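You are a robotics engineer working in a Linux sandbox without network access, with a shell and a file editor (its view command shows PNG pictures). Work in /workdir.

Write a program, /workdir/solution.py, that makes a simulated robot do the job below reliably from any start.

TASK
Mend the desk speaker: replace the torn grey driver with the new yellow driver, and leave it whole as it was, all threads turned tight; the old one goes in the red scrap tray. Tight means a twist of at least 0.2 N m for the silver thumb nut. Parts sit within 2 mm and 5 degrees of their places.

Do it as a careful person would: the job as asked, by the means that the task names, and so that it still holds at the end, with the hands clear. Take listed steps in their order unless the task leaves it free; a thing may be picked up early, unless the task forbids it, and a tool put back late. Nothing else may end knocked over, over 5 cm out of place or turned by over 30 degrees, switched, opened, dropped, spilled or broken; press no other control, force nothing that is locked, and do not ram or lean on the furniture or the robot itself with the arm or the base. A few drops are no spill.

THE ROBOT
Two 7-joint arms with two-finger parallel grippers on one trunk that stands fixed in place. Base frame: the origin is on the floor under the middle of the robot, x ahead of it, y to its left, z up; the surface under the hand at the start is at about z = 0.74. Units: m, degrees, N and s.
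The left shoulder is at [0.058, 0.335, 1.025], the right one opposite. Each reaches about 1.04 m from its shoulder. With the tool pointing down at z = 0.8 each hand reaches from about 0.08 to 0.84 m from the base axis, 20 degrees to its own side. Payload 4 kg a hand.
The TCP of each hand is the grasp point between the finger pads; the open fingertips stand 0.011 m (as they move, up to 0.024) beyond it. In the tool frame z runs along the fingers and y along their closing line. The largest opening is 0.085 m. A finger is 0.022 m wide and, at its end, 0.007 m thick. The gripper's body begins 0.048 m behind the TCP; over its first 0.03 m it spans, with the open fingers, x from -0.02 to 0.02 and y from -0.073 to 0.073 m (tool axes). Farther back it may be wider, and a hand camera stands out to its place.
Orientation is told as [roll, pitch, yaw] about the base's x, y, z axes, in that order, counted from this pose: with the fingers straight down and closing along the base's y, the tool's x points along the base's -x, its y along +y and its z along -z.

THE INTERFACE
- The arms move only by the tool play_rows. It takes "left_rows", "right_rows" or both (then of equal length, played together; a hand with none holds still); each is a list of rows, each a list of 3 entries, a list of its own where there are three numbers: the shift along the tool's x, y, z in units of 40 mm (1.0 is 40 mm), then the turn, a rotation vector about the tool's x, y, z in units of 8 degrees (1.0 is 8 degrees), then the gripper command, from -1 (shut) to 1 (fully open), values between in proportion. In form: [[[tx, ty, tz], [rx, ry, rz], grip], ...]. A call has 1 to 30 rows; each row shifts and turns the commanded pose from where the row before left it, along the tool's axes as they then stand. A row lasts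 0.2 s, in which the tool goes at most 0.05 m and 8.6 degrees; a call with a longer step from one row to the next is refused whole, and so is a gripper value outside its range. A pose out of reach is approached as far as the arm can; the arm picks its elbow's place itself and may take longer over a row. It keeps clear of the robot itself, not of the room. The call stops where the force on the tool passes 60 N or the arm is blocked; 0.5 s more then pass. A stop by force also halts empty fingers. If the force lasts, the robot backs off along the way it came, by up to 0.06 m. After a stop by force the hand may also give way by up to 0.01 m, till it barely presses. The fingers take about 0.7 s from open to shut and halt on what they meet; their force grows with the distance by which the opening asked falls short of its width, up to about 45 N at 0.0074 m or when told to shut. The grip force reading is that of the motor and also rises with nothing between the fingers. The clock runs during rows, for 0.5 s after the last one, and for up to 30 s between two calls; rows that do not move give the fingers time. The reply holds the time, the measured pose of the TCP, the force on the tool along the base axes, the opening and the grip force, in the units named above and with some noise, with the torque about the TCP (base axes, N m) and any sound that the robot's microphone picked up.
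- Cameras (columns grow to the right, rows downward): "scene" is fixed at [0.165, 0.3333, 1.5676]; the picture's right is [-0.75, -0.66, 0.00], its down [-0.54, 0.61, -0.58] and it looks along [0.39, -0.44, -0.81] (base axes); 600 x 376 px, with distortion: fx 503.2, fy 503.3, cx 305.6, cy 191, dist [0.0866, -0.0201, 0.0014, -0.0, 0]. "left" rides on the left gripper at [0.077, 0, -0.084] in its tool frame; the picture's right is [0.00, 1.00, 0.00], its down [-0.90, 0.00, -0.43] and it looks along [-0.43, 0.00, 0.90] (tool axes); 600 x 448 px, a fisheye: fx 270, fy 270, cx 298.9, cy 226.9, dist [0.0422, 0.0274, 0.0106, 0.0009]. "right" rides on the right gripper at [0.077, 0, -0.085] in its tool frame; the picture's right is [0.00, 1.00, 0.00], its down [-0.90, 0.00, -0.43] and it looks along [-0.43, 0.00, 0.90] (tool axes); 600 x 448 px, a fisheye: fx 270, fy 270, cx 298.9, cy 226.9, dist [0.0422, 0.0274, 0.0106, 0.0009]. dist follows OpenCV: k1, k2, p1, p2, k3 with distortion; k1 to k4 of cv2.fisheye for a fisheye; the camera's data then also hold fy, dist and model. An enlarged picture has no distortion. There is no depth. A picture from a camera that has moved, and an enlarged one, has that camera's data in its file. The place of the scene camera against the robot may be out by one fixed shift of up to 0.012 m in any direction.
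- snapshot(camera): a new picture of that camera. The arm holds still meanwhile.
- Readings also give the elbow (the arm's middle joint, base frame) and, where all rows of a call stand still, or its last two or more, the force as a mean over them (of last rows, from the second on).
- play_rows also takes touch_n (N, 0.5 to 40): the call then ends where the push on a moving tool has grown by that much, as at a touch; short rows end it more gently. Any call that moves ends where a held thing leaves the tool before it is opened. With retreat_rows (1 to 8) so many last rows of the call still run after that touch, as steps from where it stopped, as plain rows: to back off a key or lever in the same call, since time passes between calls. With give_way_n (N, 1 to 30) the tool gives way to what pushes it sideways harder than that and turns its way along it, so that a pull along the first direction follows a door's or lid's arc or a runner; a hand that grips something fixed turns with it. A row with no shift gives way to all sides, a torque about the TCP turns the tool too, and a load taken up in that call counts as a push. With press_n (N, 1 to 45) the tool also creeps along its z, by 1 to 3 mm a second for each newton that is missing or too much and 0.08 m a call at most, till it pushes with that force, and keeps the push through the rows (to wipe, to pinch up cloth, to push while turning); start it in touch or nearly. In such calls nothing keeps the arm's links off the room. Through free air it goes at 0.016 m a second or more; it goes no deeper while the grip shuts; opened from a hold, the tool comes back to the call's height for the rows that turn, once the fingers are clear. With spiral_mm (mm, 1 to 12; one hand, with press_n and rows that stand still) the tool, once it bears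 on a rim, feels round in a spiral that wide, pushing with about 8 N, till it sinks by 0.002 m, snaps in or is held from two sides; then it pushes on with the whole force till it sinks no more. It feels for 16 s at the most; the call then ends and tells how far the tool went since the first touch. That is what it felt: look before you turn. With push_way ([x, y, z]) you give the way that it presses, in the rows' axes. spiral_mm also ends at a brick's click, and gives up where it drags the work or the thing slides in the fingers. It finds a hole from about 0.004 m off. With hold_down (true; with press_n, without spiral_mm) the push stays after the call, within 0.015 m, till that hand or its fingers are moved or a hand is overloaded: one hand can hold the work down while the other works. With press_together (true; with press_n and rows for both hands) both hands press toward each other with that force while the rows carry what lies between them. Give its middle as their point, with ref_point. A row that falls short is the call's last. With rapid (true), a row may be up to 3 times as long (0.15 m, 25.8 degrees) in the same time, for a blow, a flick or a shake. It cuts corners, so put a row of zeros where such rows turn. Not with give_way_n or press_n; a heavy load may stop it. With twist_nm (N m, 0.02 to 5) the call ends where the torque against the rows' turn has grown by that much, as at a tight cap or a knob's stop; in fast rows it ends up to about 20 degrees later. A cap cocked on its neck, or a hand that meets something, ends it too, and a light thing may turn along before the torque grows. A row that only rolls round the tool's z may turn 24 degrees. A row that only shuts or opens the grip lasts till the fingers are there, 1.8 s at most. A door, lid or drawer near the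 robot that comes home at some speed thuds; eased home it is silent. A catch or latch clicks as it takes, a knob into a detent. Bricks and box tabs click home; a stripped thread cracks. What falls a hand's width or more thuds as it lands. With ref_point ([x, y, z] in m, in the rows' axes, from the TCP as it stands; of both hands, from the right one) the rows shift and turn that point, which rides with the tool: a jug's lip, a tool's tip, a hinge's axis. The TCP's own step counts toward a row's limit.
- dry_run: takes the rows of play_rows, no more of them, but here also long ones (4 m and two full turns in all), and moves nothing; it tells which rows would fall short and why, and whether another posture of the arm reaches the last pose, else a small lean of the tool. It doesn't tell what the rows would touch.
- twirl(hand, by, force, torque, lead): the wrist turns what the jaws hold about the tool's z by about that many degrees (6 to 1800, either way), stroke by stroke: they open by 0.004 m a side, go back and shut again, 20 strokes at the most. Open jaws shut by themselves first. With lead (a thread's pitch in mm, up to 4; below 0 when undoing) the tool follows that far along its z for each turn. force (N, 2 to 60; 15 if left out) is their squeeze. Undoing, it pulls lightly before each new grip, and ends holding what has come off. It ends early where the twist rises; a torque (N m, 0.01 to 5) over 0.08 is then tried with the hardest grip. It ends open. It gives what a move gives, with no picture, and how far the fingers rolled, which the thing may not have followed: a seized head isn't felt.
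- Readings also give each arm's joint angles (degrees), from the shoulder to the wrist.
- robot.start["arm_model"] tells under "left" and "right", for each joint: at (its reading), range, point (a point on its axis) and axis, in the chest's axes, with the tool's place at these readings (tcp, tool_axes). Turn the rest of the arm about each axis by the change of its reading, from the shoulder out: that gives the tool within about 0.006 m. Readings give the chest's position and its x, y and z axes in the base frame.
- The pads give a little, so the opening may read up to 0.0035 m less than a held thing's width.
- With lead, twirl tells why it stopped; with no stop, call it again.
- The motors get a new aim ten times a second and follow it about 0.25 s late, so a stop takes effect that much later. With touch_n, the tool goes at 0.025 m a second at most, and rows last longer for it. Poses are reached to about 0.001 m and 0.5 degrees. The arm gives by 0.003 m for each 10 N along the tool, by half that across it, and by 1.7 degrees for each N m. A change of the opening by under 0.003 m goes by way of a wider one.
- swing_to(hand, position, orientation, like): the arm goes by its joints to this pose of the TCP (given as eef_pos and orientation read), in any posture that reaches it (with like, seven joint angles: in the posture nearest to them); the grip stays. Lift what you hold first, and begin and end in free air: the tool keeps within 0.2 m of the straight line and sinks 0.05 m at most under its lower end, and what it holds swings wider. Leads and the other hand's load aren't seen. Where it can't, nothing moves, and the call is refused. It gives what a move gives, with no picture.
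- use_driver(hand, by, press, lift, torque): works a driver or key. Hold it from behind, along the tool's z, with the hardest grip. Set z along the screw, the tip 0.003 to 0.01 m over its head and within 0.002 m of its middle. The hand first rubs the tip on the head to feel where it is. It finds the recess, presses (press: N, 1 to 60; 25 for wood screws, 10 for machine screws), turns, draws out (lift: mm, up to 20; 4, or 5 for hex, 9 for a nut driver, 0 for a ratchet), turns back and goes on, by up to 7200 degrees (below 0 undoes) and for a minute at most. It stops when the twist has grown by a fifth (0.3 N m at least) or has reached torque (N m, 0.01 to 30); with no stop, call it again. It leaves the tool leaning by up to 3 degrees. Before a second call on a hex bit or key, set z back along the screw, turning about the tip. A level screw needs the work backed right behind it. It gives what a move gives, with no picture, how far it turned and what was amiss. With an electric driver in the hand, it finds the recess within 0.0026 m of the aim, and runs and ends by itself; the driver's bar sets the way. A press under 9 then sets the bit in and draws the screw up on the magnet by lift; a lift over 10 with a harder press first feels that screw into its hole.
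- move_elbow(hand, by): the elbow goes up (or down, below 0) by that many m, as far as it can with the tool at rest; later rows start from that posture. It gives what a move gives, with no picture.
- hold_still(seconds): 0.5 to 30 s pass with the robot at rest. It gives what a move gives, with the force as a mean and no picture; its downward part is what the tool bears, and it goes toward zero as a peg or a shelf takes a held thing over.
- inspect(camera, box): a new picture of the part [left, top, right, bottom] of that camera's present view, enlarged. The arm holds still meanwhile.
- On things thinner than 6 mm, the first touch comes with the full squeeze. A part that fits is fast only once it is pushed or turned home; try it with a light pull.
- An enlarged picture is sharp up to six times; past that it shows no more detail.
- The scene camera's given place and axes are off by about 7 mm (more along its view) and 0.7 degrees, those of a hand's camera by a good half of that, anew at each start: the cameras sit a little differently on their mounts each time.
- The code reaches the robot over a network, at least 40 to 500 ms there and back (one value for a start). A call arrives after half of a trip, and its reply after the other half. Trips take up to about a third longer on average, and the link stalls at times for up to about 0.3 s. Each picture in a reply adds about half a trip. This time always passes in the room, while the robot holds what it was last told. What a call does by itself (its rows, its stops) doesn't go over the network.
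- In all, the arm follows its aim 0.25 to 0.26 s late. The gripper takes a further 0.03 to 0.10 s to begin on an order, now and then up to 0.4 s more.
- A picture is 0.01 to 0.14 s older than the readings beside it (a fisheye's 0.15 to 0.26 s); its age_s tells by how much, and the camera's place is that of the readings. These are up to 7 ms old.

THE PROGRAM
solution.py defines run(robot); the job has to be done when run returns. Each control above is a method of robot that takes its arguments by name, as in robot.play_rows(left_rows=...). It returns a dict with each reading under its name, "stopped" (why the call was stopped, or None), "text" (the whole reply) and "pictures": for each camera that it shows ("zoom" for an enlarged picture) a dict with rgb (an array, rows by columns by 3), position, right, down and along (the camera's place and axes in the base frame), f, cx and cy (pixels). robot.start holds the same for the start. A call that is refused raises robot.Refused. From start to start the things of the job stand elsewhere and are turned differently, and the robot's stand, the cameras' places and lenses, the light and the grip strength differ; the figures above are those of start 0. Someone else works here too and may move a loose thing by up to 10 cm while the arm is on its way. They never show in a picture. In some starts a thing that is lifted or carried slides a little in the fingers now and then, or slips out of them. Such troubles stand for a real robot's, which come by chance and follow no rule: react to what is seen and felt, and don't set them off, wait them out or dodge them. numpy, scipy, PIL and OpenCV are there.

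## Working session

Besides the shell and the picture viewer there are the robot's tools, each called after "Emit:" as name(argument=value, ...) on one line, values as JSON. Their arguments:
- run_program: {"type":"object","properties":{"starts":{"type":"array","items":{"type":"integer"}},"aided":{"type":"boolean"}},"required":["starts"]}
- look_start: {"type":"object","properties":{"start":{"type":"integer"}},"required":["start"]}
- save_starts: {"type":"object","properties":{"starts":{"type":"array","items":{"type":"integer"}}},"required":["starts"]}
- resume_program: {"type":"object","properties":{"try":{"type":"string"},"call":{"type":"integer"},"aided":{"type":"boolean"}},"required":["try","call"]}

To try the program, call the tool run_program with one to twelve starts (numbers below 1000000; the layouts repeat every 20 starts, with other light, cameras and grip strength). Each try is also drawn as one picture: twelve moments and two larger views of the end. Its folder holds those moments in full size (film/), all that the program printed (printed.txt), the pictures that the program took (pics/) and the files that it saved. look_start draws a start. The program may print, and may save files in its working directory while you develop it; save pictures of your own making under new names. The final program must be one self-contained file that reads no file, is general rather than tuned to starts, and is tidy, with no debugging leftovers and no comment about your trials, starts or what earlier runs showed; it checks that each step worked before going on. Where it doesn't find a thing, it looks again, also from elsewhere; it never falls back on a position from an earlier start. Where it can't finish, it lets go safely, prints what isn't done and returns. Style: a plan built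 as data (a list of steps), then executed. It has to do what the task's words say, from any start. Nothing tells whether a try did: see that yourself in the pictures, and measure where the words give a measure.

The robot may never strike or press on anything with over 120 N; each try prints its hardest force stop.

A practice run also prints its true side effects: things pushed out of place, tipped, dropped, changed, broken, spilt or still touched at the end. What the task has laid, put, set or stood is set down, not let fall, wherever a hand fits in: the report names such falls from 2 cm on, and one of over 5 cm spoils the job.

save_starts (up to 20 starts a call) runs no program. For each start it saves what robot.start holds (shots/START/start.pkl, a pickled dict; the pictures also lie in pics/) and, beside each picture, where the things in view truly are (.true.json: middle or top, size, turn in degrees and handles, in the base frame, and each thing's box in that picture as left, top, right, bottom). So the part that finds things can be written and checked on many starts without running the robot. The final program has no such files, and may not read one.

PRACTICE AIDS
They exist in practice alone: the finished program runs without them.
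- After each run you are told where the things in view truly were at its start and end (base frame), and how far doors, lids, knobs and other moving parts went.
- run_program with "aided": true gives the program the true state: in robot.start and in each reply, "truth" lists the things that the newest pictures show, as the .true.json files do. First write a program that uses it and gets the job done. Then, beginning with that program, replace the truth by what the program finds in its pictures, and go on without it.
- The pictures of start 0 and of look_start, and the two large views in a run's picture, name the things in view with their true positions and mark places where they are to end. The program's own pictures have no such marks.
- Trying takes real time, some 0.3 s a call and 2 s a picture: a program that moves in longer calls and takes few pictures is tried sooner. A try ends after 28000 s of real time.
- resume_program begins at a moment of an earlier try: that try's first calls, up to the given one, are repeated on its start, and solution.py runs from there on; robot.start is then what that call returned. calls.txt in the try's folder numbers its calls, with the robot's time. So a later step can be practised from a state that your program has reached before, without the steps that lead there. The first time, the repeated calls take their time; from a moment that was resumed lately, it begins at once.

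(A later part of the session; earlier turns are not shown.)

```bash
cd /workdir; ls; ls src dev bak; wc -l src/*; cat build.sh; cat src/a_core.py
```

```text
__pycache__
bak
build.sh
dev
pics
runs
shots
solution.py
src
start0
bak:
solution_033.py
solution_036.py
src_027
src_028
src_030
src_032
src_036

dev:
base.py
ds.py
ed.py
exp007.py
exp010.py
exp012.py
exp014.py
exp016.py
exp023.py
exp024.py
exp026.py
exp028.py
exp029.py
exp034.py
exp035.py
exp037.py
fit0.py
fit1.py
fit2.py
flat.py
hook.py
lab.py
lib.py
mech.py
mont.py
pk.py
rec2.py
rec3.py
rep.py
restore.py
smoke.py
survey_run.py
swivel.py
t_bench.py
t_bias.py
t_col.py
t_col2.py
t_dims.py
t_dims2.py
t_fit.py
t_flip.py
t_hand.py
t_inhand.py
t_j7.py
t_joint.py
t_lens.py
t_loc.py
t_near.py
t_nutyaw.py
t_search.py
t_search2.py
t_set.py
t_show.py
t_sight.py
t_stats.py
t_stray.py
t_stray2.py
t_wall.py
t_way.py
t_z.py
topdown.py

src:
a_core.py
b_hand.py
c_find.py
d_bench.py
e_job.py
  221 src/a_core.py
  108 src/b_hand.py
  237 src/c_find.py
  139 src/d_bench.py
  749 src/e_job.py
 1454 total
#!/bin/sh
# usage: build.sh [extra files]; with no files the plain program is built
cd /workdir && cat src/[a-e]_*.py "$@" > solution.py && python3 -m py_compile solution.py && wc -l solution.py
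"""Mend the desk speaker: take it apart, swap the driver and screw it together again."""
from copy import copy
from dataclasses import dataclass

import cv2
import numpy as np
from scipy import ndimage
from scipy.spatial.transform import Rotation

TABLE = 0.74
CABINET_TOP, STUD_TOP = TABLE + 0.07, TABLE + 0.112
SHOULDER = np.array([0.058, -0.335])
TOOL_DOWN = np.diag([-1.0, 1.0, -1.0])
LENS = np.array([0.077, 0.0, -0.0855])  # the hand camera's place in the tool's axes


class Trouble(Exception):
    """A step hasn't worked out."""


# ---------------------------------------------------------------- geometry
# A pose is x, y, z of the middle of a thing's underside, then its roll, pitch and yaw.

def turned(yaw, pitch=0.0, roll=0.0):
    return Rotation.from_euler("xyz", [roll, pitch, yaw], degrees=True).as_matrix()


def angles(axes):
    """Roll, pitch and yaw of some axes."""
    return Rotation.from_matrix(axes).as_euler("xyz", degrees=True)


def heading(degrees):
    return np.array([np.cos(np.radians(degrees)), np.sin(np.radians(degrees))])


def nearest(angle, to, period=360.0):
    """The angle, shifted by whole periods to lie closest to another."""
    return to + (angle - to + period / 2) % period - period / 2


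def bearing(xy):
    """Direction of a place as seen from the right shoulder."""
    return np.degrees(np.arctan2(xy[1] - SHOULDER[1], xy[0] - SHOULDER[0]))


def apart(a, b):
    return np.hypot(a[0] - b[0], a[1] - b[1])


def placed(points, pose):
    """Points of a thing in the base frame."""
    return points @ turned(pose[5], pose[4], pose[3]).T + pose[:3]


def covers(pose, size, places):
    """Which places lie within the ground plan of a box."""
    local = abs((places[..., :2] - pose[:2]) @ turned(pose[5])[:2, :2])
    return (local[..., 0] < size[0] / 2) & (local[..., 1] < size[1] / 2)


def fingertip(gap):
    """How far the fingertips stand beyond the TCP at an opening."""
    return np.interp(gap, [0, 0.024, 0.04, 0.058, 0.07, 0.085], [0.024, 0.0238, 0.0224, 0.0194, 0.0162, 0.0109])


# ---------------------------------------------------------------- outlines

def circle(radius, top, bottom=None, centre=(0, 0), hole=False, count=48):
    """Outline points as rows of x, y, normal x, normal y, top height, bottom height."""
    normal = heading(np.arange(count) * 360 / count).T
    heights = np.tile([top, top if bottom is None else bottom], (count, 1))
    return np.hstack([normal * radius + centre, -normal if hole else normal, heights])


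def oblong(length, width, corner, top, bottom, count=24):
    rows = []
    for sign in (1, -1):
        for t in np.linspace(-1, 1, count):
            rows.append([sign * length / 2, t * (width / 2 - corner), sign, 0, top, bottom])
            rows.append([t * (length / 2 - corner), sign * width / 2, 0, sign, top, bottom])
    return np.array(rows)


# ---------------------------------------------------------------- pictures

class View:
    """A picture of the hand camera, with the hand as it then stood.

    A mount is how the camera is off its nominal place: a shift and three turns in its own axes.
    """

    def __init__(self, picture, tcp, tool, gap):
        self.data, self.tcp, self.tool, self.gap = picture, tcp, tool, gap
        self.rgb = cv2.GaussianBlur(picture["rgb"].astype(np.float32), (0, 0), 0.8)
        self.hidden = np.zeros(self.rgb.shape[:2], np.uint8)
        self.position = tcp + tool @ LENS
        self.axes = Rotation.from_matrix(np.column_stack([picture[k] for k in ("right", "down", "along")])).as_matrix()

    def eye(self, mount):
        return self.position + self.axes @ mount[:3]

    def project(self, points, mount):
        d = self.data
        local = (points - self.eye(mount)) @ (self.axes @ turned(mount[5], mount[4], mount[3]))
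        if d.get("model") == "fisheye":
            radius = np.maximum(np.hypot(local[..., 0], local[..., 1]), 1e-9)
            angle = np.arctan2(radius, local[..., 2])
            scale = angle * np.polyval([*d["dist"][::-1], 1], angle ** 2) / radius
        else:
            scale = 1 / np.maximum(local[..., 2], 1e-3)
        return local[..., :2] * scale[..., None] * [d["f"], d.get("fy", d["f"])] + [d["cx"], d["cy"]]

    def without(self, boxes, mount):
        """This view, leaving out what lies behind some boxes, each given as a pose and a size."""
        view, steps = copy(self), np.linspace(-0.5, 0.5, 5)
        view.hidden = self.hidden.copy()
        for pose, size in boxes:
            box = np.stack(np.meshgrid(steps, steps, [0, 1]), -1).reshape(-1, 3) * size
            pixels = np.clip(self.project(placed(box, pose), mount), -3000, 3000)
            cv2.fillConvexPoly(view.hidden, cv2.convexHull(pixels.astype(np.int32)), 1)
        return view

    def shows(self, points, mount):
        """Which points lie in the picture and are neither hidden nor behind the hand."""
        pixels = self.project(points, mount)
        inside = np.clip(pixels, 4, np.array(self.rgb.shape[1::-1]) - 5)
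        seen = (inside == pixels).all(-1) & (self.hidden[inside[..., 1].astype(int), inside[..., 0].astype(int)] == 0)
        if self.data.get("model") == "fisheye":
            seen &= np.linalg.norm(pixels - [self.data["cx"], self.data["cy"]], axis=-1) < 0.95 * self.data["f"]
        eye = (self.eye(mount) - self.tcp) @ self.tool
        ray = (points - self.tcp) @ self.tool - eye
        for face in (0.013, 0.0, -0.013):
            share = (face - eye[0]) / np.minimum(ray[..., 0], -1e-9)
            side = abs(eye[1] + share * ray[..., 1]) - self.gap / 2
            back = fingertip(self.gap) - eye[2] - share * ray[..., 2]
            finger = (back > -0.002) & (side > -0.002) & (side < 0.011 + np.maximum(0.25 * back, 1.6 * back - 0.03))
            seen &= ~((share < 1) & (finger | (back > fingertip(self.gap) + 0.042)))
        return seen

    def at(self, image, pixels):
        """The values of an image of this view's size at some pixels."""
        column, row = np.moveaxis(np.clip(pixels + 0.5, 0, np.array(image.shape[::-1]) - 1).astype(int), -1, 0)
        return image[row, column]

    def grain(self, blur):
        """The picture's edges as complex numbers: twice the angle across them, and up to 1 in size."""
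        twice = ((blur * (cv2.Sobel(self.rgb, -1, 1, 0) + 1j * cv2.Sobel(self.rgb, -1, 0, 1))) ** 2).sum(2)
        return ndimage.gaussian_filter(twice / (abs(twice) + 200), blur)

    def sample(self, pixels):
        pixels = pixels.astype(np.float32)
        return cv2.remap(self.rgb, pixels[..., 0], pixels[..., 1], cv2.INTER_LINEAR, borderMode=cv2.BORDER_REPLICATE)


def trace(view, outline, pose, mount):
    """The points of a silhouette that are in view, their pixels, the directions across it and the pixels per metre."""
    normal = np.column_stack([outline[:, 2:4], np.zeros(len(outline))])
    points = outline[:, [0, 1, 4]]
    eye = (view.eye(mount) - pose[:3]) @ turned(pose[5], pose[4], pose[3])
    points[:, 2] = np.where(((eye - points) * normal).sum(1) > 0, outline[:, 5], outline[:, 4])
    keep = ~np.isnan(points[:, 2])
    points, normal = points[keep], normal[keep]
    keep = view.shows(placed(points, pose), mount)
    points, normal = points[keep], normal[keep]
    if len(points) < 4:
        return None
    pixels = view.project(placed(points, pose), mount)
    tangent = view.project(placed(points + 1e-4 * np.cross([0, 0, 1], normal), pose), mount) - pixels
    length = np.linalg.norm(tangent, axis=1, keepdims=True) + 1e-9
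    return points, pixels, tangent[:, ::-1] * [1, -1] / length, np.median(length) / 1e-4


def find_edges(view, outline, pose, mount, reach):
    """For each outline point in view, the strongest colour step across the silhouette within reach."""
    traced = trace(view, outline, pose, mount)
    if not traced:
        return None
    points, pixels, across, scale = traced
    half = int(np.ceil(2 * reach * scale)) + 3
    steps = np.arange(-half, half + 1) * 0.5
    profile = view.sample(pixels[:, None] + steps[None, :, None] * across[:, None])
    contrast = np.linalg.norm(profile[:, 4:] - profile[:, :-4], axis=2)
    steps = steps[2:-2]
    best = np.clip((contrast * (1 - 0.3 * (steps / steps[-1]) ** 2)).argmax(1), 1, len(steps) - 2)
    before, peak, after = (contrast[np.arange(len(best)), best + k] for k in (-1, 0, 1))
    shift = steps[best] + 0.25 * np.clip((before - after) / np.minimum(before - 2 * peak + after, -1e-6), -2, 2)
    sharp = (peak > 5) & (peak > 0.98 * np.maximum(before, after))
    return points, pixels + shift[:, None] * across, across, sharp, scale


def fit(views, outline, pose, spread, mount, mount_spread=(0,) * 6, reaches=(0.004, 0.002, 0.001)):
    """Lay an outline on the edges in the views.

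    The spreads say how far each number of the pose and of the camera's mount may be off.
    Gives the pose, the mount and the share of the outline that lies on an edge.
    """
    prior = np.array([*pose, *mount], float)
    sigma = np.array([*spread, *mount_spread], float)
    state, free, share = prior.copy(), np.flatnonzero(sigma), 0.0
    for reach in reaches:
        found = [(view, find_edges(view, outline, state[:6], state[6:], reach)) for view in views]
        found = [(view, *edges) for view, edges in found if edges]
        if not found:
            return prior[:6], prior[6:], 0.0

        def misfit(s):
            return np.concatenate([((view.project(placed(points, s[:6]), s[6:]) - pixels) * across).sum(1)
                                   for view, points, pixels, across, _, _ in found])

        sharp = np.concatenate([edges[4] for edges in found])
        width = max(0.35 * reach * np.mean([edges[5] for edges in found]), 0.6)
        miss = misfit(state)
        slope = np.column_stack([(misfit(state + np.eye(12)[k] * sigma[k] * 1e-3) - miss) * 1e3 for k in free])
        offset, step = (state - prior)[free] / sigma[free], np.zeros(len(free))
        for softness in (2, 1.5, 1, 1, 1, 1):
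            weight = sharp / (1 + ((miss + slope @ step) / (width * softness)) ** 2) / (2 * width) ** 2
            step = -np.linalg.solve(slope.T * weight @ slope + np.eye(len(free)), slope.T * weight @ miss + offset)
        state[free] += step * sigma[free]
        share = np.mean(sharp & (abs(misfit(state)) < 1.2))
    return state[:6], state[6:], share
```

```bash
cd /workdir; cat src/b_hand.py
```

```text
# ---------------------------------------------------------------- the hand

def attitude(xy, yaw, lean, tilt):
    """The tool's axes at a yaw, leaning away from the shoulder, and tilted about the fingers' closing line."""
    return turned(bearing(xy), -lean) @ turned(yaw - bearing(xy), tilt) @ TOOL_DOWN


def lean_for(xy, z):
    """The lean that brings a far place within reach."""
    beyond = apart(xy, SHOULDER) - np.sqrt(0.72 ** 2 - (z - 0.705) ** 2)
    return np.degrees(np.arcsin(np.clip(beyond / 0.32, 0, 0.6)))


class Hand:
    """Turns poses into rows, and keeps track of where the arm was last told to be."""

    def __init__(self, robot, side, reply):
        self.robot, self.side, self.reply = robot, side, reply
        self.aim, self.axes, self.opening = self.position, self.tool, self.gap
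        self.yaw, self.lean, self.tilt = self.measured_yaw(), 0.0, 0.0

    def read(self, name):
        return self.reply[f"{self.side}_{name}"]

    @property
    def position(self):
        return np.array(self.read("eef_pos"))

    @property
    def tool(self):
        return turned(*self.read("orientation")[::-1]) @ TOOL_DOWN

    @property
    def gap(self):
        return self.read("finger_gap")

    def measured_yaw(self):
        """The yaw with its whole turns, which the last wrist joint tells."""
        expected = bearing(self.position) - 170 + 1.15 * self.read("joint angles")[6]
        return nearest(self.read("orientation")[2], expected)

    def row(self, aim, axes):
        shift = self.axes.T @ (aim - self.aim) / 0.04
        turn = Rotation.from_matrix(self.axes.T @ axes).as_rotvec(degrees=True) / 8
        self.aim, self.axes = aim, axes
        return [shift.tolist(), turn.tolist(), float(np.clip(self.opening / 0.0425 - 1, -1, 1))]

    def wait(self, count=1, opening=None):
        """Rows that stand still; the first one may work the fingers."""
        if opening is not None:
            self.opening = opening
        return [[[0, 0, 0], [0, 0, 0], self.row(self.aim, self.axes)[2]]] * count

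    def line(self, xy=None, z=None, yaw=None, lean=None, tilt=None, step=0.045):
        """Rows along a straight line; what is left out stays as it is."""
        start = np.array([*self.aim, self.yaw, self.lean, self.tilt])
        wanted = [*(self.aim[:2] if xy is None else xy[:2]), z, yaw, lean, tilt]
        end = np.array([old if new is None else new for old, new in zip(start, wanted)])
        askew = Rotation.from_matrix(self.axes @ attitude(start, *start[3:]).T).as_rotvec()
        turn = np.linalg.norm((end - start)[3:]) + np.degrees(np.linalg.norm(askew)) + max(start[4], end[4]) / 2
        count = int(np.ceil(max(np.linalg.norm(end[:3] - start[:3]) / step, turn / 8, 1)))
        self.yaw, self.lean, self.tilt = end[3:]
        return [self.row(point[:3], Rotation.from_rotvec(askew * left).as_matrix() @ attitude(point, *point[3:]))
                for point, left in zip(np.linspace(start, end, count + 1)[1:], np.linspace(1, 0, count + 1)[1:])]

    def roll(self, yaw, rise=0.0, step=23.5):
        """Rows that only turn the tool about its own axis and follow a thread along it."""
        count = int(np.ceil(max(abs(yaw - self.yaw) / step, 1)))
        spin = Rotation.from_euler("z", (self.yaw - yaw) / count, degrees=True).as_matrix()
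        self.yaw = yaw
        return [self.row(self.aim - self.axes[:, 2] * rise / count, self.axes @ spin) for _ in range(count)]

    def play(self, rows, trust=0.3, **options):
        """Play the rows. Gives the reason why they didn't run to their end, or None."""
        for first in range(0, len(rows), 30):
            self.reply = self.robot.play_rows(**{f"{self.side}_rows": rows[first:first + 30]}, **options)
            if self.reply["stopped"]:
                break
        stop = self.reply["stopped"]
        askew = Rotation.from_matrix(self.tool @ self.axes.T).magnitude() > np.radians(5)
        if not stop and (askew or np.linalg.norm(self.position - self.aim) > 0.012):
            stop = "the arm fell short"
        self.follow(1.0 if stop else trust)
        return stop

    def move(self, rows, **options):
        """Play rows that have to run to their end."""
        stop = self.play(rows, **options)
        if stop:
            raise Trouble(stop)

    def follow(self, trust):
        """Draw the tracked aim toward the measured pose."""
        error = Rotation.from_matrix(self.tool @ self.axes.T).as_rotvec()
        self.aim = self.aim + trust * (self.position - self.aim)
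        self.axes = Rotation.from_rotvec(trust * error).as_matrix() @ self.axes
        if trust == 1.0:
            self.yaw = self.measured_yaw()

    def view(self, box=None):
        """A picture from the hand: the whole fisheye, or an enlarged part of it."""
        if box is None:
            picture = self.robot.snapshot(camera=self.side)["pictures"][self.side]
        else:
            picture = self.robot.inspect(camera=self.side, box=list(box))["pictures"]["zoom"]
        return View(picture, self.position, self.tool, self.gap)
```

```bash
cd /workdir; cat src/c_find.py
```

```text
# ---------------------------------------------------------------- finding things

@dataclass(frozen=True, eq=False)
class Kind:
    """What a thing looks like from above, and how the fingers take it."""
    name: str
    size: tuple          # length, width, height
    symmetry: int        # degrees after which it looks the same; 0 if it is round
    outline: np.ndarray  # its edges
    marks: tuple         # colours, each with the points where it shows
    grip: float = 0.0    # height of the fingertips over its underside
    profile: tuple = ()  # radius and height of each corner of a round part
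    lies: tuple = ()     # pitches at which it can lie toppled, each with the height of the band where it is then taken
    colour: str = "grey"  # how it looks whichever way it lies
    knurl: float = 0.0   # radius at which it is ribbed
    middles: tuple = ()  # the colours round its middle when upright and when upside down
    window: np.ndarray = None  # the edges in the middle of a flat part


def ring(radius, centre=(0, 0)):
    return circle(radius, 0, centre=centre, count=12)[:, :2]


def frame(length, width):
    return oblong(length, width, 0.012, 0, 0, count=6)[:, :2]


def stud_holes(radius, top, bottom):
    return np.vstack([circle(radius, top, bottom, (x, 0), True, 16) for x in (-0.047, 0.047)])


TWEETER = (0.071, 0.012)
BAR_PITCH = 0.048 / 7
UPSIDE_DOWN = -180
DRIVER_SHAPE = (((0.017, 0), (0.017, 0.012), (0.016, 0.013), (0.024, 0.028), (0.028, 0.028), (0.028, 0.036), (0.0205, 0.036)),
                ((-68.6, 0.032), (UPSIDE_DOWN, 0.006)))
CABINET = Kind("cabinet", (0.2, 0.11, 0.07), 360,
               np.vstack([oblong(0.2004, 0.1104, 0.01, 0.0695, 0.061), circle(0.017, 0.07, centre=TWEETER)]),
               (("pale", frame(0.186, 0.096)), ("not pale", frame(0.214, 0.124)),
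                ("dark", ring(0.01, TWEETER)), ("pale", ring(0.024, TWEETER))))
TRAY = Kind("scrap tray", (0.12, 0.12, 0.03), 90, oblong(0.12, 0.12, 0.015, 0.03, 0),
            (("red", frame(0.104, 0.104)), ("not red", frame(0.14, 0.14))))
NEW_DRIVER = Kind("new driver", (0.056, 0.056, 0.036), 0, circle(0.0192, 0.033),
                  (("yellow", ring(0.015)), ("not yellow", ring(0.023)), ("dark", ring(0.025)), ("some mat", ring(0.055))),
                  0.0308, *DRIVER_SHAPE, middles=("yellow", "dark"))
OLD_DRIVER = Kind("old driver", (0.056, 0.056, 0.036), 0, np.vstack([circle(0.0195, 0.033), circle(0.028, 0.036, np.nan)]),
                  (("grey", ring(0.015)), ("dark", ring(0.025)), ("not dark", ring(0.04))),
                  0.0308, *DRIVER_SHAPE, middles=("grey", "dark"))
PLATE = Kind("clamp plate", (0.122, 0.06, 0.004), 180,
             np.vstack([oblong(0.1224, 0.0604, 0.015, 0.004, 0, 12), circle(0.024, 0.004, 0, hole=True),
                        stud_holes(0.0036, 0.004, 0)]),
             (("dark", frame(0.112, 0.052)), ("not dark", frame(0.135, 0.073)), ("not dark", ring(0.017))),
             -0.0003, colour="dark", window=circle(0.024, 0, count=12))
GRILLE = Kind("grille", (0.122, 0.057, 0.009), 180,
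              np.vstack([oblong(0.1224, 0.0573, 0.015, 0.009, 0.009, 12), circle(0.0243, 0.009, count=24),
                         stud_holes(0.0035, 0.009, 0.009)]),
              (("grey", frame(0.112, 0.05)), ("not grey", frame(0.136, 0.072)), ("some pale", frame(0.1, 0.05))),
              0.002, window=np.array([(x, y, 1, 0) for x in (-0.014, 0, 0.014) for y in (-0.012, 0, 0.012)]))
WASHER = Kind("washer", (0.02, 0.02, 0.009), 0, circle(0.01, 0.009),
              (("red", ring(0.007)), ("not red", ring(0.014)), ("not red", ring(0.02))), 0.0015,
              ((0.0035, 0), (0.01, 0), (0.01, 0.009), (0.0035, 0.009)), ((-90, 0.0045),), "red")
NUT = Kind("thumb nut", (0.026, 0.026, 0.014), 0, np.vstack([circle(0.013, 0.014), circle(0.0033, 0.014, count=16)]),
           (("grey", ring(0.006)), ("grey", ring(0.0105)), ("not grey", ring(0.017)), ("mat", ring(0.03))), 0.002,
           ((0.0038, 0), (0.007, 0), (0.007, 0.0035), (0.013, 0.0035), (0.013, 0.014), (0.0033, 0.014)),
           ((-90, 0.00875), (UPSIDE_DOWN, 0.00875)), knurl=0.013)


def hues(view, rgb):
    """Names the colours of some pixels of a view; the mat in it tells what the light is like."""
    def tints(rgb):
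        log = np.log(rgb + 3)
        return log[..., 0] - log[..., 1], log[..., 2] - log[..., 1], rgb[..., 0]

    red, blue, light = tints(view.rgb[::4, ::4])
    blueish = (blue - red > 0.3) & (blue > 0.1)
    mat_blue, mat_light = (np.median((blue - red)[blueish]), np.median(light[blueish])) if blueish.any() else (0.55, 65)
    red, blue, light = tints(rgb)
    mat = blue - red > 0.45 * mat_blue
    grey = ~mat & (abs(red) < 0.3) & (blue > -0.4)
    pale = grey & (light > min(1.7 * mat_light, 170))
    return {"mat": mat, "bare": blue - red > 0.62 * mat_blue, "wood": abs(red - blue + mat_blue - 1.12) < 0.22,
            "grey": grey, "pale": pale, "dark": grey & ~pale, "red": red > 0.65, "yellow": (blue < -0.75) & (red < 0.65)}


def chart(view, mount, points):
    """The colours that a view shows at these points, and which of them it shows at all."""
    return {"seen": view.shows(points, mount), **hues(view, view.sample(view.project(points, mount)))}


def search(view, mount, kind, around, reach, floor=TABLE):
    """Poses near a place at which a view shows the marks of a kind of thing, the best first, with their scores."""
    cell = np.clip(kind.size[0] / 40, 0.001, 0.003)
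    margin = int(max(np.linalg.norm(points, axis=1).max() for _, points in kind.marks) / cell) + 1
    half = int(reach / cell)
    steps = np.arange(-half - margin, half + margin + 1) * cell
    grid = np.dstack(np.broadcast_arrays(around[0] + steps[:, None], around[1] + steps, floor + kind.size[2]))
    colours = chart(view, mount, grid)
    layers = [np.where(colours["seen"], 2 * (colours[name.split()[-1]] ^ name.startswith("not")), 1).astype(np.uint8)
              for name, _ in kind.marks]
    yaws, side = np.arange(0, kind.symmetry or 1, 5), 2 * half + 1
    scores = np.ones((len(yaws), side, side), np.float32)
    for score, yaw in zip(scores, yaws):
        for layer, (name, points) in zip(layers, kind.marks):
            corners = np.round(points @ turned(yaw)[:2, :2].T / cell).astype(int) + margin
            hits = sum(layer[i:i + side, j:j + side] for i, j in corners) * np.float32(0.5 / len(points))
            score *= np.minimum(3 * hits, 1) if name.startswith("some") else hits
    best, found = cv2.GaussianBlur(scores.max(0), (0, 0), 1), []
    while best.max() > 0.3 and len(found) < 4:
        i, j = np.unravel_index(best.argmax(), best.shape)
        pose = [*grid[i + margin, j + margin, :2], floor, 0, 0, yaws[scores[:, i, j].argmax()]]
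        found.append((np.array(pose, float), scores[:, i, j].max()))
        cv2.circle(best, (int(j), int(i)), int(0.8 * kind.size[1] / cell), 0, -1)
    return found


def section(kind, pitch):
    """Radii and heights of a round part's corners, counted from the band where it is taken; and how high that lies."""
    radii, heights = (np.array(kind.profile or [(kind.size[1] / 2, 0)]) - (0, dict(kind.lies).get(pitch, 0))).T
    cos, sin = heading(pitch)
    return radii, heights, max(radii * abs(sin) - heights * cos)


def likeness(kind, pitch, yaw, eye):
    """What shows of a round part from a place: points on its edges, the ways these run, and points on its faces."""
    axes, up = turned(yaw, pitch), np.array([0.0, 0.0, 1.0])
    radii, heights, _ = section(kind, pitch)
    eye, out = eye @ axes, np.insert(heading(np.arange(0, 360, 10)).T, 2, 0, 1)
    edges, ways, faces = [], [], []
    for radius, height, wider, higher in zip(radii, heights, np.diff(radii), np.diff(heights)):
        normal = (out * higher - up * wider) / np.hypot(wider, higher)
        for share in (0, 0.3, 0.7, 1):
            points = out * (radius + share * wider) + up * (height + share * higher)
            sight = points[:, None] + (eye - points)[:, None] * np.geomspace(0.002, 0.3, 40)[:, None]
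            hidden = np.hypot(sight[..., 0], sight[..., 1]) < np.interp(sight[..., 2], heights, radii, 0, 0)
            shown = ~hidden.any(1) & (normal @ axes[2] > 0.4)
            if share % 1:
                faces.append(points[shown & (normal @ axes[2] > 0.55)])
            if share % 1 == 0 or radius == radius + wider == kind.knurl:
                edges.append(points[shown])
                ways.append((0 * out + up if share % 1 else np.cross(up, out))[shown])
    return [np.vstack(points) @ axes.T for points in (edges, ways, faces)]


def recognise(view, mount, kind, places):
    """How well the edges and the colour of a round part are seen that lies in any way on one of these places; and its pose.

    The pose of a toppled part is that of the band where it is taken.
    """
    def at(image, points):
        return view.at(image, view.project(points, mount))

    eye, middle = view.eye(mount), places.mean(0)
    grain = view.grain(0.0006 * view.data["f"] / np.linalg.norm(eye - middle))
    colours, found = hues(view, view.rgb), [(-np.inf, 0.0, None)]
    for pitch in (0, *dict(kind.lies)):
        lifted = places + (0, 0, section(kind, pitch)[2])
        for yaw in np.arange(0, 360, 6) if pitch % 180 else [0]:
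            edges, ways, faces = likeness(kind, pitch, yaw, eye - lifted.mean(0))
            if not len(faces):
                continue
            colour = at(colours[kind.colour], faces[::len(faces) // 12 + 1] + lifted[:, None]).mean(0)
            if kind.middles and not pitch % 180:
                top = np.insert(ring(0.013), 2, kind.size[2] - 0.001, 1)
                colour *= at(colours[kind.middles[bool(pitch)]], top + places[:, None]).mean(0)
            likely = colour > 0.7
            if likely.any():
                along = (view.project(middle + edges + 1e-4 * ways, mount) - view.project(middle + edges, mount)) @ [1, -1j]
                scores = -((along / abs(along)) ** 2 @ at(grain, edges + lifted[likely, None])).real * colour[likely] / len(edges)
                pose = np.array([*lifted[likely][scores.argmax()], 0, pitch, yaw])
                found.append((len(edges) * (scores.max() - 0.35), scores.max(), pose))
    return max(found, key=lambda match: match[0])[1:]


def evidence(views, mount, grid, colour, cabinet):
    """For each point of a grid in space, the share of the views that show a colour there;
    and a quadratic form that tells how well they show an edge running in any way through it.
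    """
    votes = count = forms = 0
    for view in views:
        eye, below = view.eye(mount), CABINET_TOP - grid[..., 2:]
        behind = covers(cabinet, CABINET.size, grid + (eye - grid) * below / (eye[2] - grid[..., 2:])) & (below[..., 0] > 0)
        seen, pixels = view.shows(grid, mount) & ~behind, view.project(grid, mount)
        slope = np.stack(np.gradient(pixels @ [1, -1j]), -1)
        edge = 2 * seen * view.at(view.grain(1.0), pixels) / (abs(slope) ** 2).sum(-1)
        forms = forms - (edge[..., None, None] * slope[..., None] * slope[..., None, :]).real
        votes, count = votes + seen * view.at(hues(view, view.rgb)[colour], pixels), count + seen
    return votes / (count + 0.5), forms / (count + 1.0)[..., None, None]


def locate(views, mount, kind, grid, allowed, cabinet):
    """How well a flat part is seen in several views, lying at any slant within a grid; and its pose.

    Many poses are drawn at random, and the best ones are bettered in ever smaller steps.
    """
    def at(field, turns, middles, points):
        places = np.insert(points, 2, 0, 1) @ turns.as_matrix().transpose(0, 2, 1) + middles[:, None]
        cells = np.rint((places - grid[0, 0, 0]) / (grid[1, 1, 1] - grid[0, 0, 0])).astype(int)
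        return field[tuple(np.moveaxis(np.clip(cells, 0, np.array(allowed.shape) - 1), -1, 0))]

    def rate(turns, middles, field):
        score = at(votes, turns, middles, face).mean(1)
        for edges in (oblong(*kind.size[:2], 0.015, 0, 0, 4), kind.window):
            ways = np.insert(edges[:, [3, 2]] * (-1, 1), 2, 0, 1) @ turns.as_matrix().transpose(0, 2, 1)
            support = np.einsum("npi,npij,npj->n", ways, at(field, turns, middles, edges[:, :2]), ways) / len(edges)
            score *= np.sqrt(np.maximum(support, 0))
        return score

    votes, forms = evidence(views, mount, grid, kind.colour, cabinet)
    votes *= ndimage.binary_erosion(allowed)
    face = np.array([(x, y) for x in (-0.05, -0.032, 0.032, 0.05) for y in (-0.019, 0.019)])
    chance, count = np.random.default_rng(), 400_000
    spin, slant, way = chance.uniform(size=(3, count))
    turns = Rotation.from_euler("zxz", np.column_stack([360 * spin, 90 * slant ** 2, 360 * way]), degrees=True)
    middles = chance.choice(grid[votes >= 0.7 * votes.max()], count) - turns.apply([0.04, 0.015, 0])
    kept = np.argsort(-at(votes, turns, middles, face).mean(1))[:count // 3]
    blurred = ndimage.gaussian_filter(forms, (1.2, 1.2, 1.2, 0, 0))
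    kept = kept[np.argsort(-rate(turns[kept], middles[kept], blurred))[:600]]
    for spread in np.geomspace(0.006, 0.0008, 12):
        steps = chance.normal(0, spread, (40 * len(kept), 6))
        steps[::40] = 0
        turns = Rotation.from_rotvec(steps[:, 3:] / 0.04) * turns[kept.repeat(40)]
        middles = middles[kept.repeat(40)] + steps[:, :3]
        scores = rate(turns, middles, blurred if spread > 0.003 else forms).reshape(-1, 40)
        kept = (40 * np.arange(len(scores)) + scores.argmax(1))[np.argsort(-scores.max(1))[:len(scores) * 3 // 4]]
    axes = turns[kept[0]].as_matrix()
    axes[:, 1:] *= np.sign(axes[2, 2])
    return scores.max(), np.array([*(middles[kept[0]] - axes[:, 2] * kind.size[2]), *angles(axes)])


def bars_sunk(view, mount, pose):
    """Whether the grille's bars lie deep in its window, as they do when it is upside down."""
    def contrast(depth):
        x, y = np.meshgrid(np.arange(-2.5, 2.6, 0.5) * BAR_PITCH, np.linspace(-0.01, 0.01, 9))
        light = view.sample(view.project(placed(np.dstack([x, y, 0 * x + GRILLE.size[2] - depth]), pose), mount))
        return light[:, ::2].mean() - light[:, 1::2].mean()

    return contrast(0.004) > contrast(0)
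```

```bash
cd /workdir; cat src/d_bench.py
```

```text
# ---------------------------------------------------------------- room on the bench

FREE_YAWS = (-335, -190)  # counted from the bearing; they keep the wrist off its stops and the elbow inboard
SLACK = 0.013             # the open fingers stand this much wider than the thing they take
FORWARD, BACK = -30, 50   # the hand's utmost tilts near the table
DODGE = 12                # the tilt away from a wall


def sidestep(tilt):
    """How far along the tool's x the fingers stand off a thing's middle, to keep clear of a wall."""
    return -0.004 * np.sign(tilt) if abs(tilt) == DODGE else 0.0


def hand_discs(width, tilt):
    """Discs that bound the open hand and its line of sight: height over the fingertips, x and y in the tool's axes, radius."""
    half = (width + SLACK) / 2
    side = [(0.002, 0, half, 0.012), (0.03, 0, half + 0.018, 0.016), (0.055, 0, 0.055, 0.022)]
    middle = [(0.03, 0.02, 0, 0.012), (0.06, 0.04, 0, 0.015), (0.085, 0.08, 0, 0.03), (0.085, 0, 0, 0.05),
              (0.17, 0, 0, 0.075), (0.33, 0, 0, 0.075)]
    cos, sin = heading(tilt)
    return [(h * cos + x * sin - (r - 0.011) * abs(sin), x * cos - h * sin + sidestep(tilt), y, r)
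            for h, x, y, r in side + [(h, x, -y, r) for h, x, y, r in side] + middle]


def in_reach(places, yaws, tilt):
    """Whether the wrist is neither too near to the shoulder nor too far, nor tilted out to the wall, by yaw and place."""
    wrist = places - SHOULDER + 0.31 * heading(tilt)[1] * heading(yaws).T[:, None]
    distance, outward = np.linalg.norm(wrist, axis=-1), np.minimum(places[:, 1] - SHOULDER[1], 0.07) - wrist[..., 1]
    return (distance > 0.28) & (distance < 0.68) & (outward < 0.01)


class Bench:
    """A map of the table top, made from the pictures."""
    CELL = 0.005

    def __init__(self):
        xs, ys = np.arange(0.05, 1.0, self.CELL), np.arange(-0.9, 0.55, self.CELL)
        self.points = np.dstack(np.broadcast_arrays(xs[:, None], ys, TABLE))
        self.mat, self.bare, self.ever_bare = np.zeros((3, len(xs), len(ys)), bool)

    def update(self, view, mount):
        """Note where a view shows the bare mat, or the bare wood beside it."""
        colours = chart(view, mount, self.points)
        seen = colours["seen"] & (np.linalg.norm(self.points - view.position, axis=-1) < 0.62)
        mat = ndimage.binary_opening(colours["bare"], np.ones((3, 3)))
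        self.mat |= mat & seen
        bare = ndimage.binary_closing(mat | (colours["wood"] & (self.past_mat() > -0.015)), np.ones((1, 4)))
        self.bare[seen] = bare[seen]
        self.ever_bare |= bare & seen

    def past_mat(self):
        """How far each column of the map lies to the right of the mat."""
        return (np.argmax(self.mat.sum(0) > 20) - np.arange(self.mat.shape[1])) * self.CELL

    def open_ground(self, boxes):
        """Where the map has shown bare ground, or a low one of these boxes, or the rim of a tall one."""
        ground = self.ever_bare.copy()
        for pose, size in boxes:
            ground |= covers(pose, np.add(size, 0.04), self.points)
        return ndimage.binary_closing(ground, iterations=4)

    def cells(self, places):
        """The map's indices of some places."""
        cells = np.round((places[..., :2] - self.points[0, 0, :2]) / self.CELL).astype(int)
        return tuple(np.moveaxis(np.clip(cells, 0, np.array(self.mat.shape) - 1), -1, 0))

    def strays(self, view, mount, boxes, colour):
        """Places on open ground where a view shows a patch of some colour that isn't one of these boxes."""
        points = ndimage.zoom(self.points, (2, 2, 1), order=1)
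        colours = chart(view.without([(pose, np.add(size, 0.004)) for pose, size in boxes], mount), mount, points)
        ground = ndimage.binary_erosion(self.open_ground(boxes), iterations=2)[self.cells(points)]
        patches = ground & colours["seen"] & colours[colour] & ~colours["wood"]
        labels, count = ndimage.label(ndimage.gaussian_filter(1.0 * patches, 2) > 0.42)
        return [points[labels == label].mean(0) for label in range(1, count + 1)]

    def heights(self, boxes):
        """How tall things stand, given the known ones as poses and sizes.

        What has never shown as bare is taken to be tall, and to lean back as a standing leaflet does.
        The wall is a little way past the mat.
        """
        known, ground = 1.0 * (self.past_mat() > 0.16), self.ever_bare.copy()
        for pose, size in boxes:
            known = np.maximum(known, size[2] * covers(pose, size, self.points))
            ground |= covers(pose, np.add(size, 0.03), self.points)
        rows = np.arange(len(ground))[:, None]
        last = np.maximum.accumulate(np.where(ground, rows, -1), axis=0)
        slope = np.where(last < 0, 0, np.minimum(2.75 * self.CELL * (rows - last), 0.27))
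        return np.maximum(known, ndimage.grey_opening(slope, (1, 4)))

    def clearance(self, heights, discs, tip, places, yaws):
        """The least distance of the discs from anything as tall as they are, by yaw and place."""
        def room(free):
            return (ndimage.distance_transform_edt(free) - ndimage.distance_transform_edt(~free)) * self.CELL

        rooms = {rise: room(heights <= max(tip + rise, 0)) for rise in {disc[0] for disc in discs}}
        least = np.inf
        for rise, x, y, radius in discs:
            centres = places + (y * heading(yaws + 90) - x * heading(yaws)).T[:, None]
            least = np.minimum(least, rooms[rise][self.cells(centres)] - radius)
        return least

    def best_yaw(self, boxes, kind, pose, yaws, wish, tilt=0):
        """Of these yaws, the one that leaves the hand room at a thing and lies closest to a wish; and that room."""
        heights, place = self.heights([*boxes, (pose, (*kind.size[:2], 0))]), pose[None, :2]
        room = self.clearance(heights, hand_discs(kind.size[1], tilt), pose[2] + kind.grip - TABLE, place, yaws)
        room = np.where(in_reach(place, yaws, tilt) | (tilt == 0), room, -1)[:, 0]
        best = np.argmax(np.minimum(room, 0.02) - 2e-5 * abs(yaws - wish))
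        return yaws[best], room[best]

    def plots(self, boxes, kinds, near, wish, tilts):
        """A place of bare mat for each of these kinds of thing, as a pose with the hand's yaw; None if there is none.

        The hand can take each of these tilts there.
        """
        heights = np.maximum(self.heights(boxes), np.where(self.ever_bare, 0.02, 0.001) * ~self.bare)
        places = self.points[::2, ::2, :2][(self.bare & self.mat)[::2, ::2]]
        yaws = np.arange(-390.0, -60.0, 10)
        relative = yaws[:, None] - bearing(places.T)
        allowed = np.all([in_reach(places, yaws, tilt) for tilt in tilts], 0) & (places[:, 1] < 0.17)
        cost = np.linalg.norm(places - near[:2], axis=1) + 3e-4 * abs(yaws - wish)[:, None]
        cost[~allowed | (relative < FREE_YAWS[0]) | (relative > FREE_YAWS[1])] = np.inf
        found = []
        for kind in kinds:
            length, width, _ = kind.size
            body = [(-kind.grip, x * (length - width) / 2, 0, width / 2 + 0.004) for x in (-1, 0, 1)]
            discs = [disc for tilt in tilts for disc in hand_discs(width, tilt)] + body
            room = self.clearance(heights, discs, kind.grip, places, yaws)
            on_mat = self.clearance(1.0 * ~self.mat, body, kind.grip, places, yaws)
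            total = np.where(room > 0.003, cost - 12 * np.minimum(room, 0.024) - 5 * np.minimum(on_mat, 0.01), np.inf)
            if not np.isfinite(total).any():
                found.append(None)
                continue
            turn, place = np.unravel_index(total.argmin(), total.shape)
            found.append(np.array([*places[place], TABLE, 0, 0, yaws[turn]]))
            heights = np.maximum(heights, 0.02 * covers(found[-1], (length + 0.01, width + 2 * SLACK), self.points))
        return found
```

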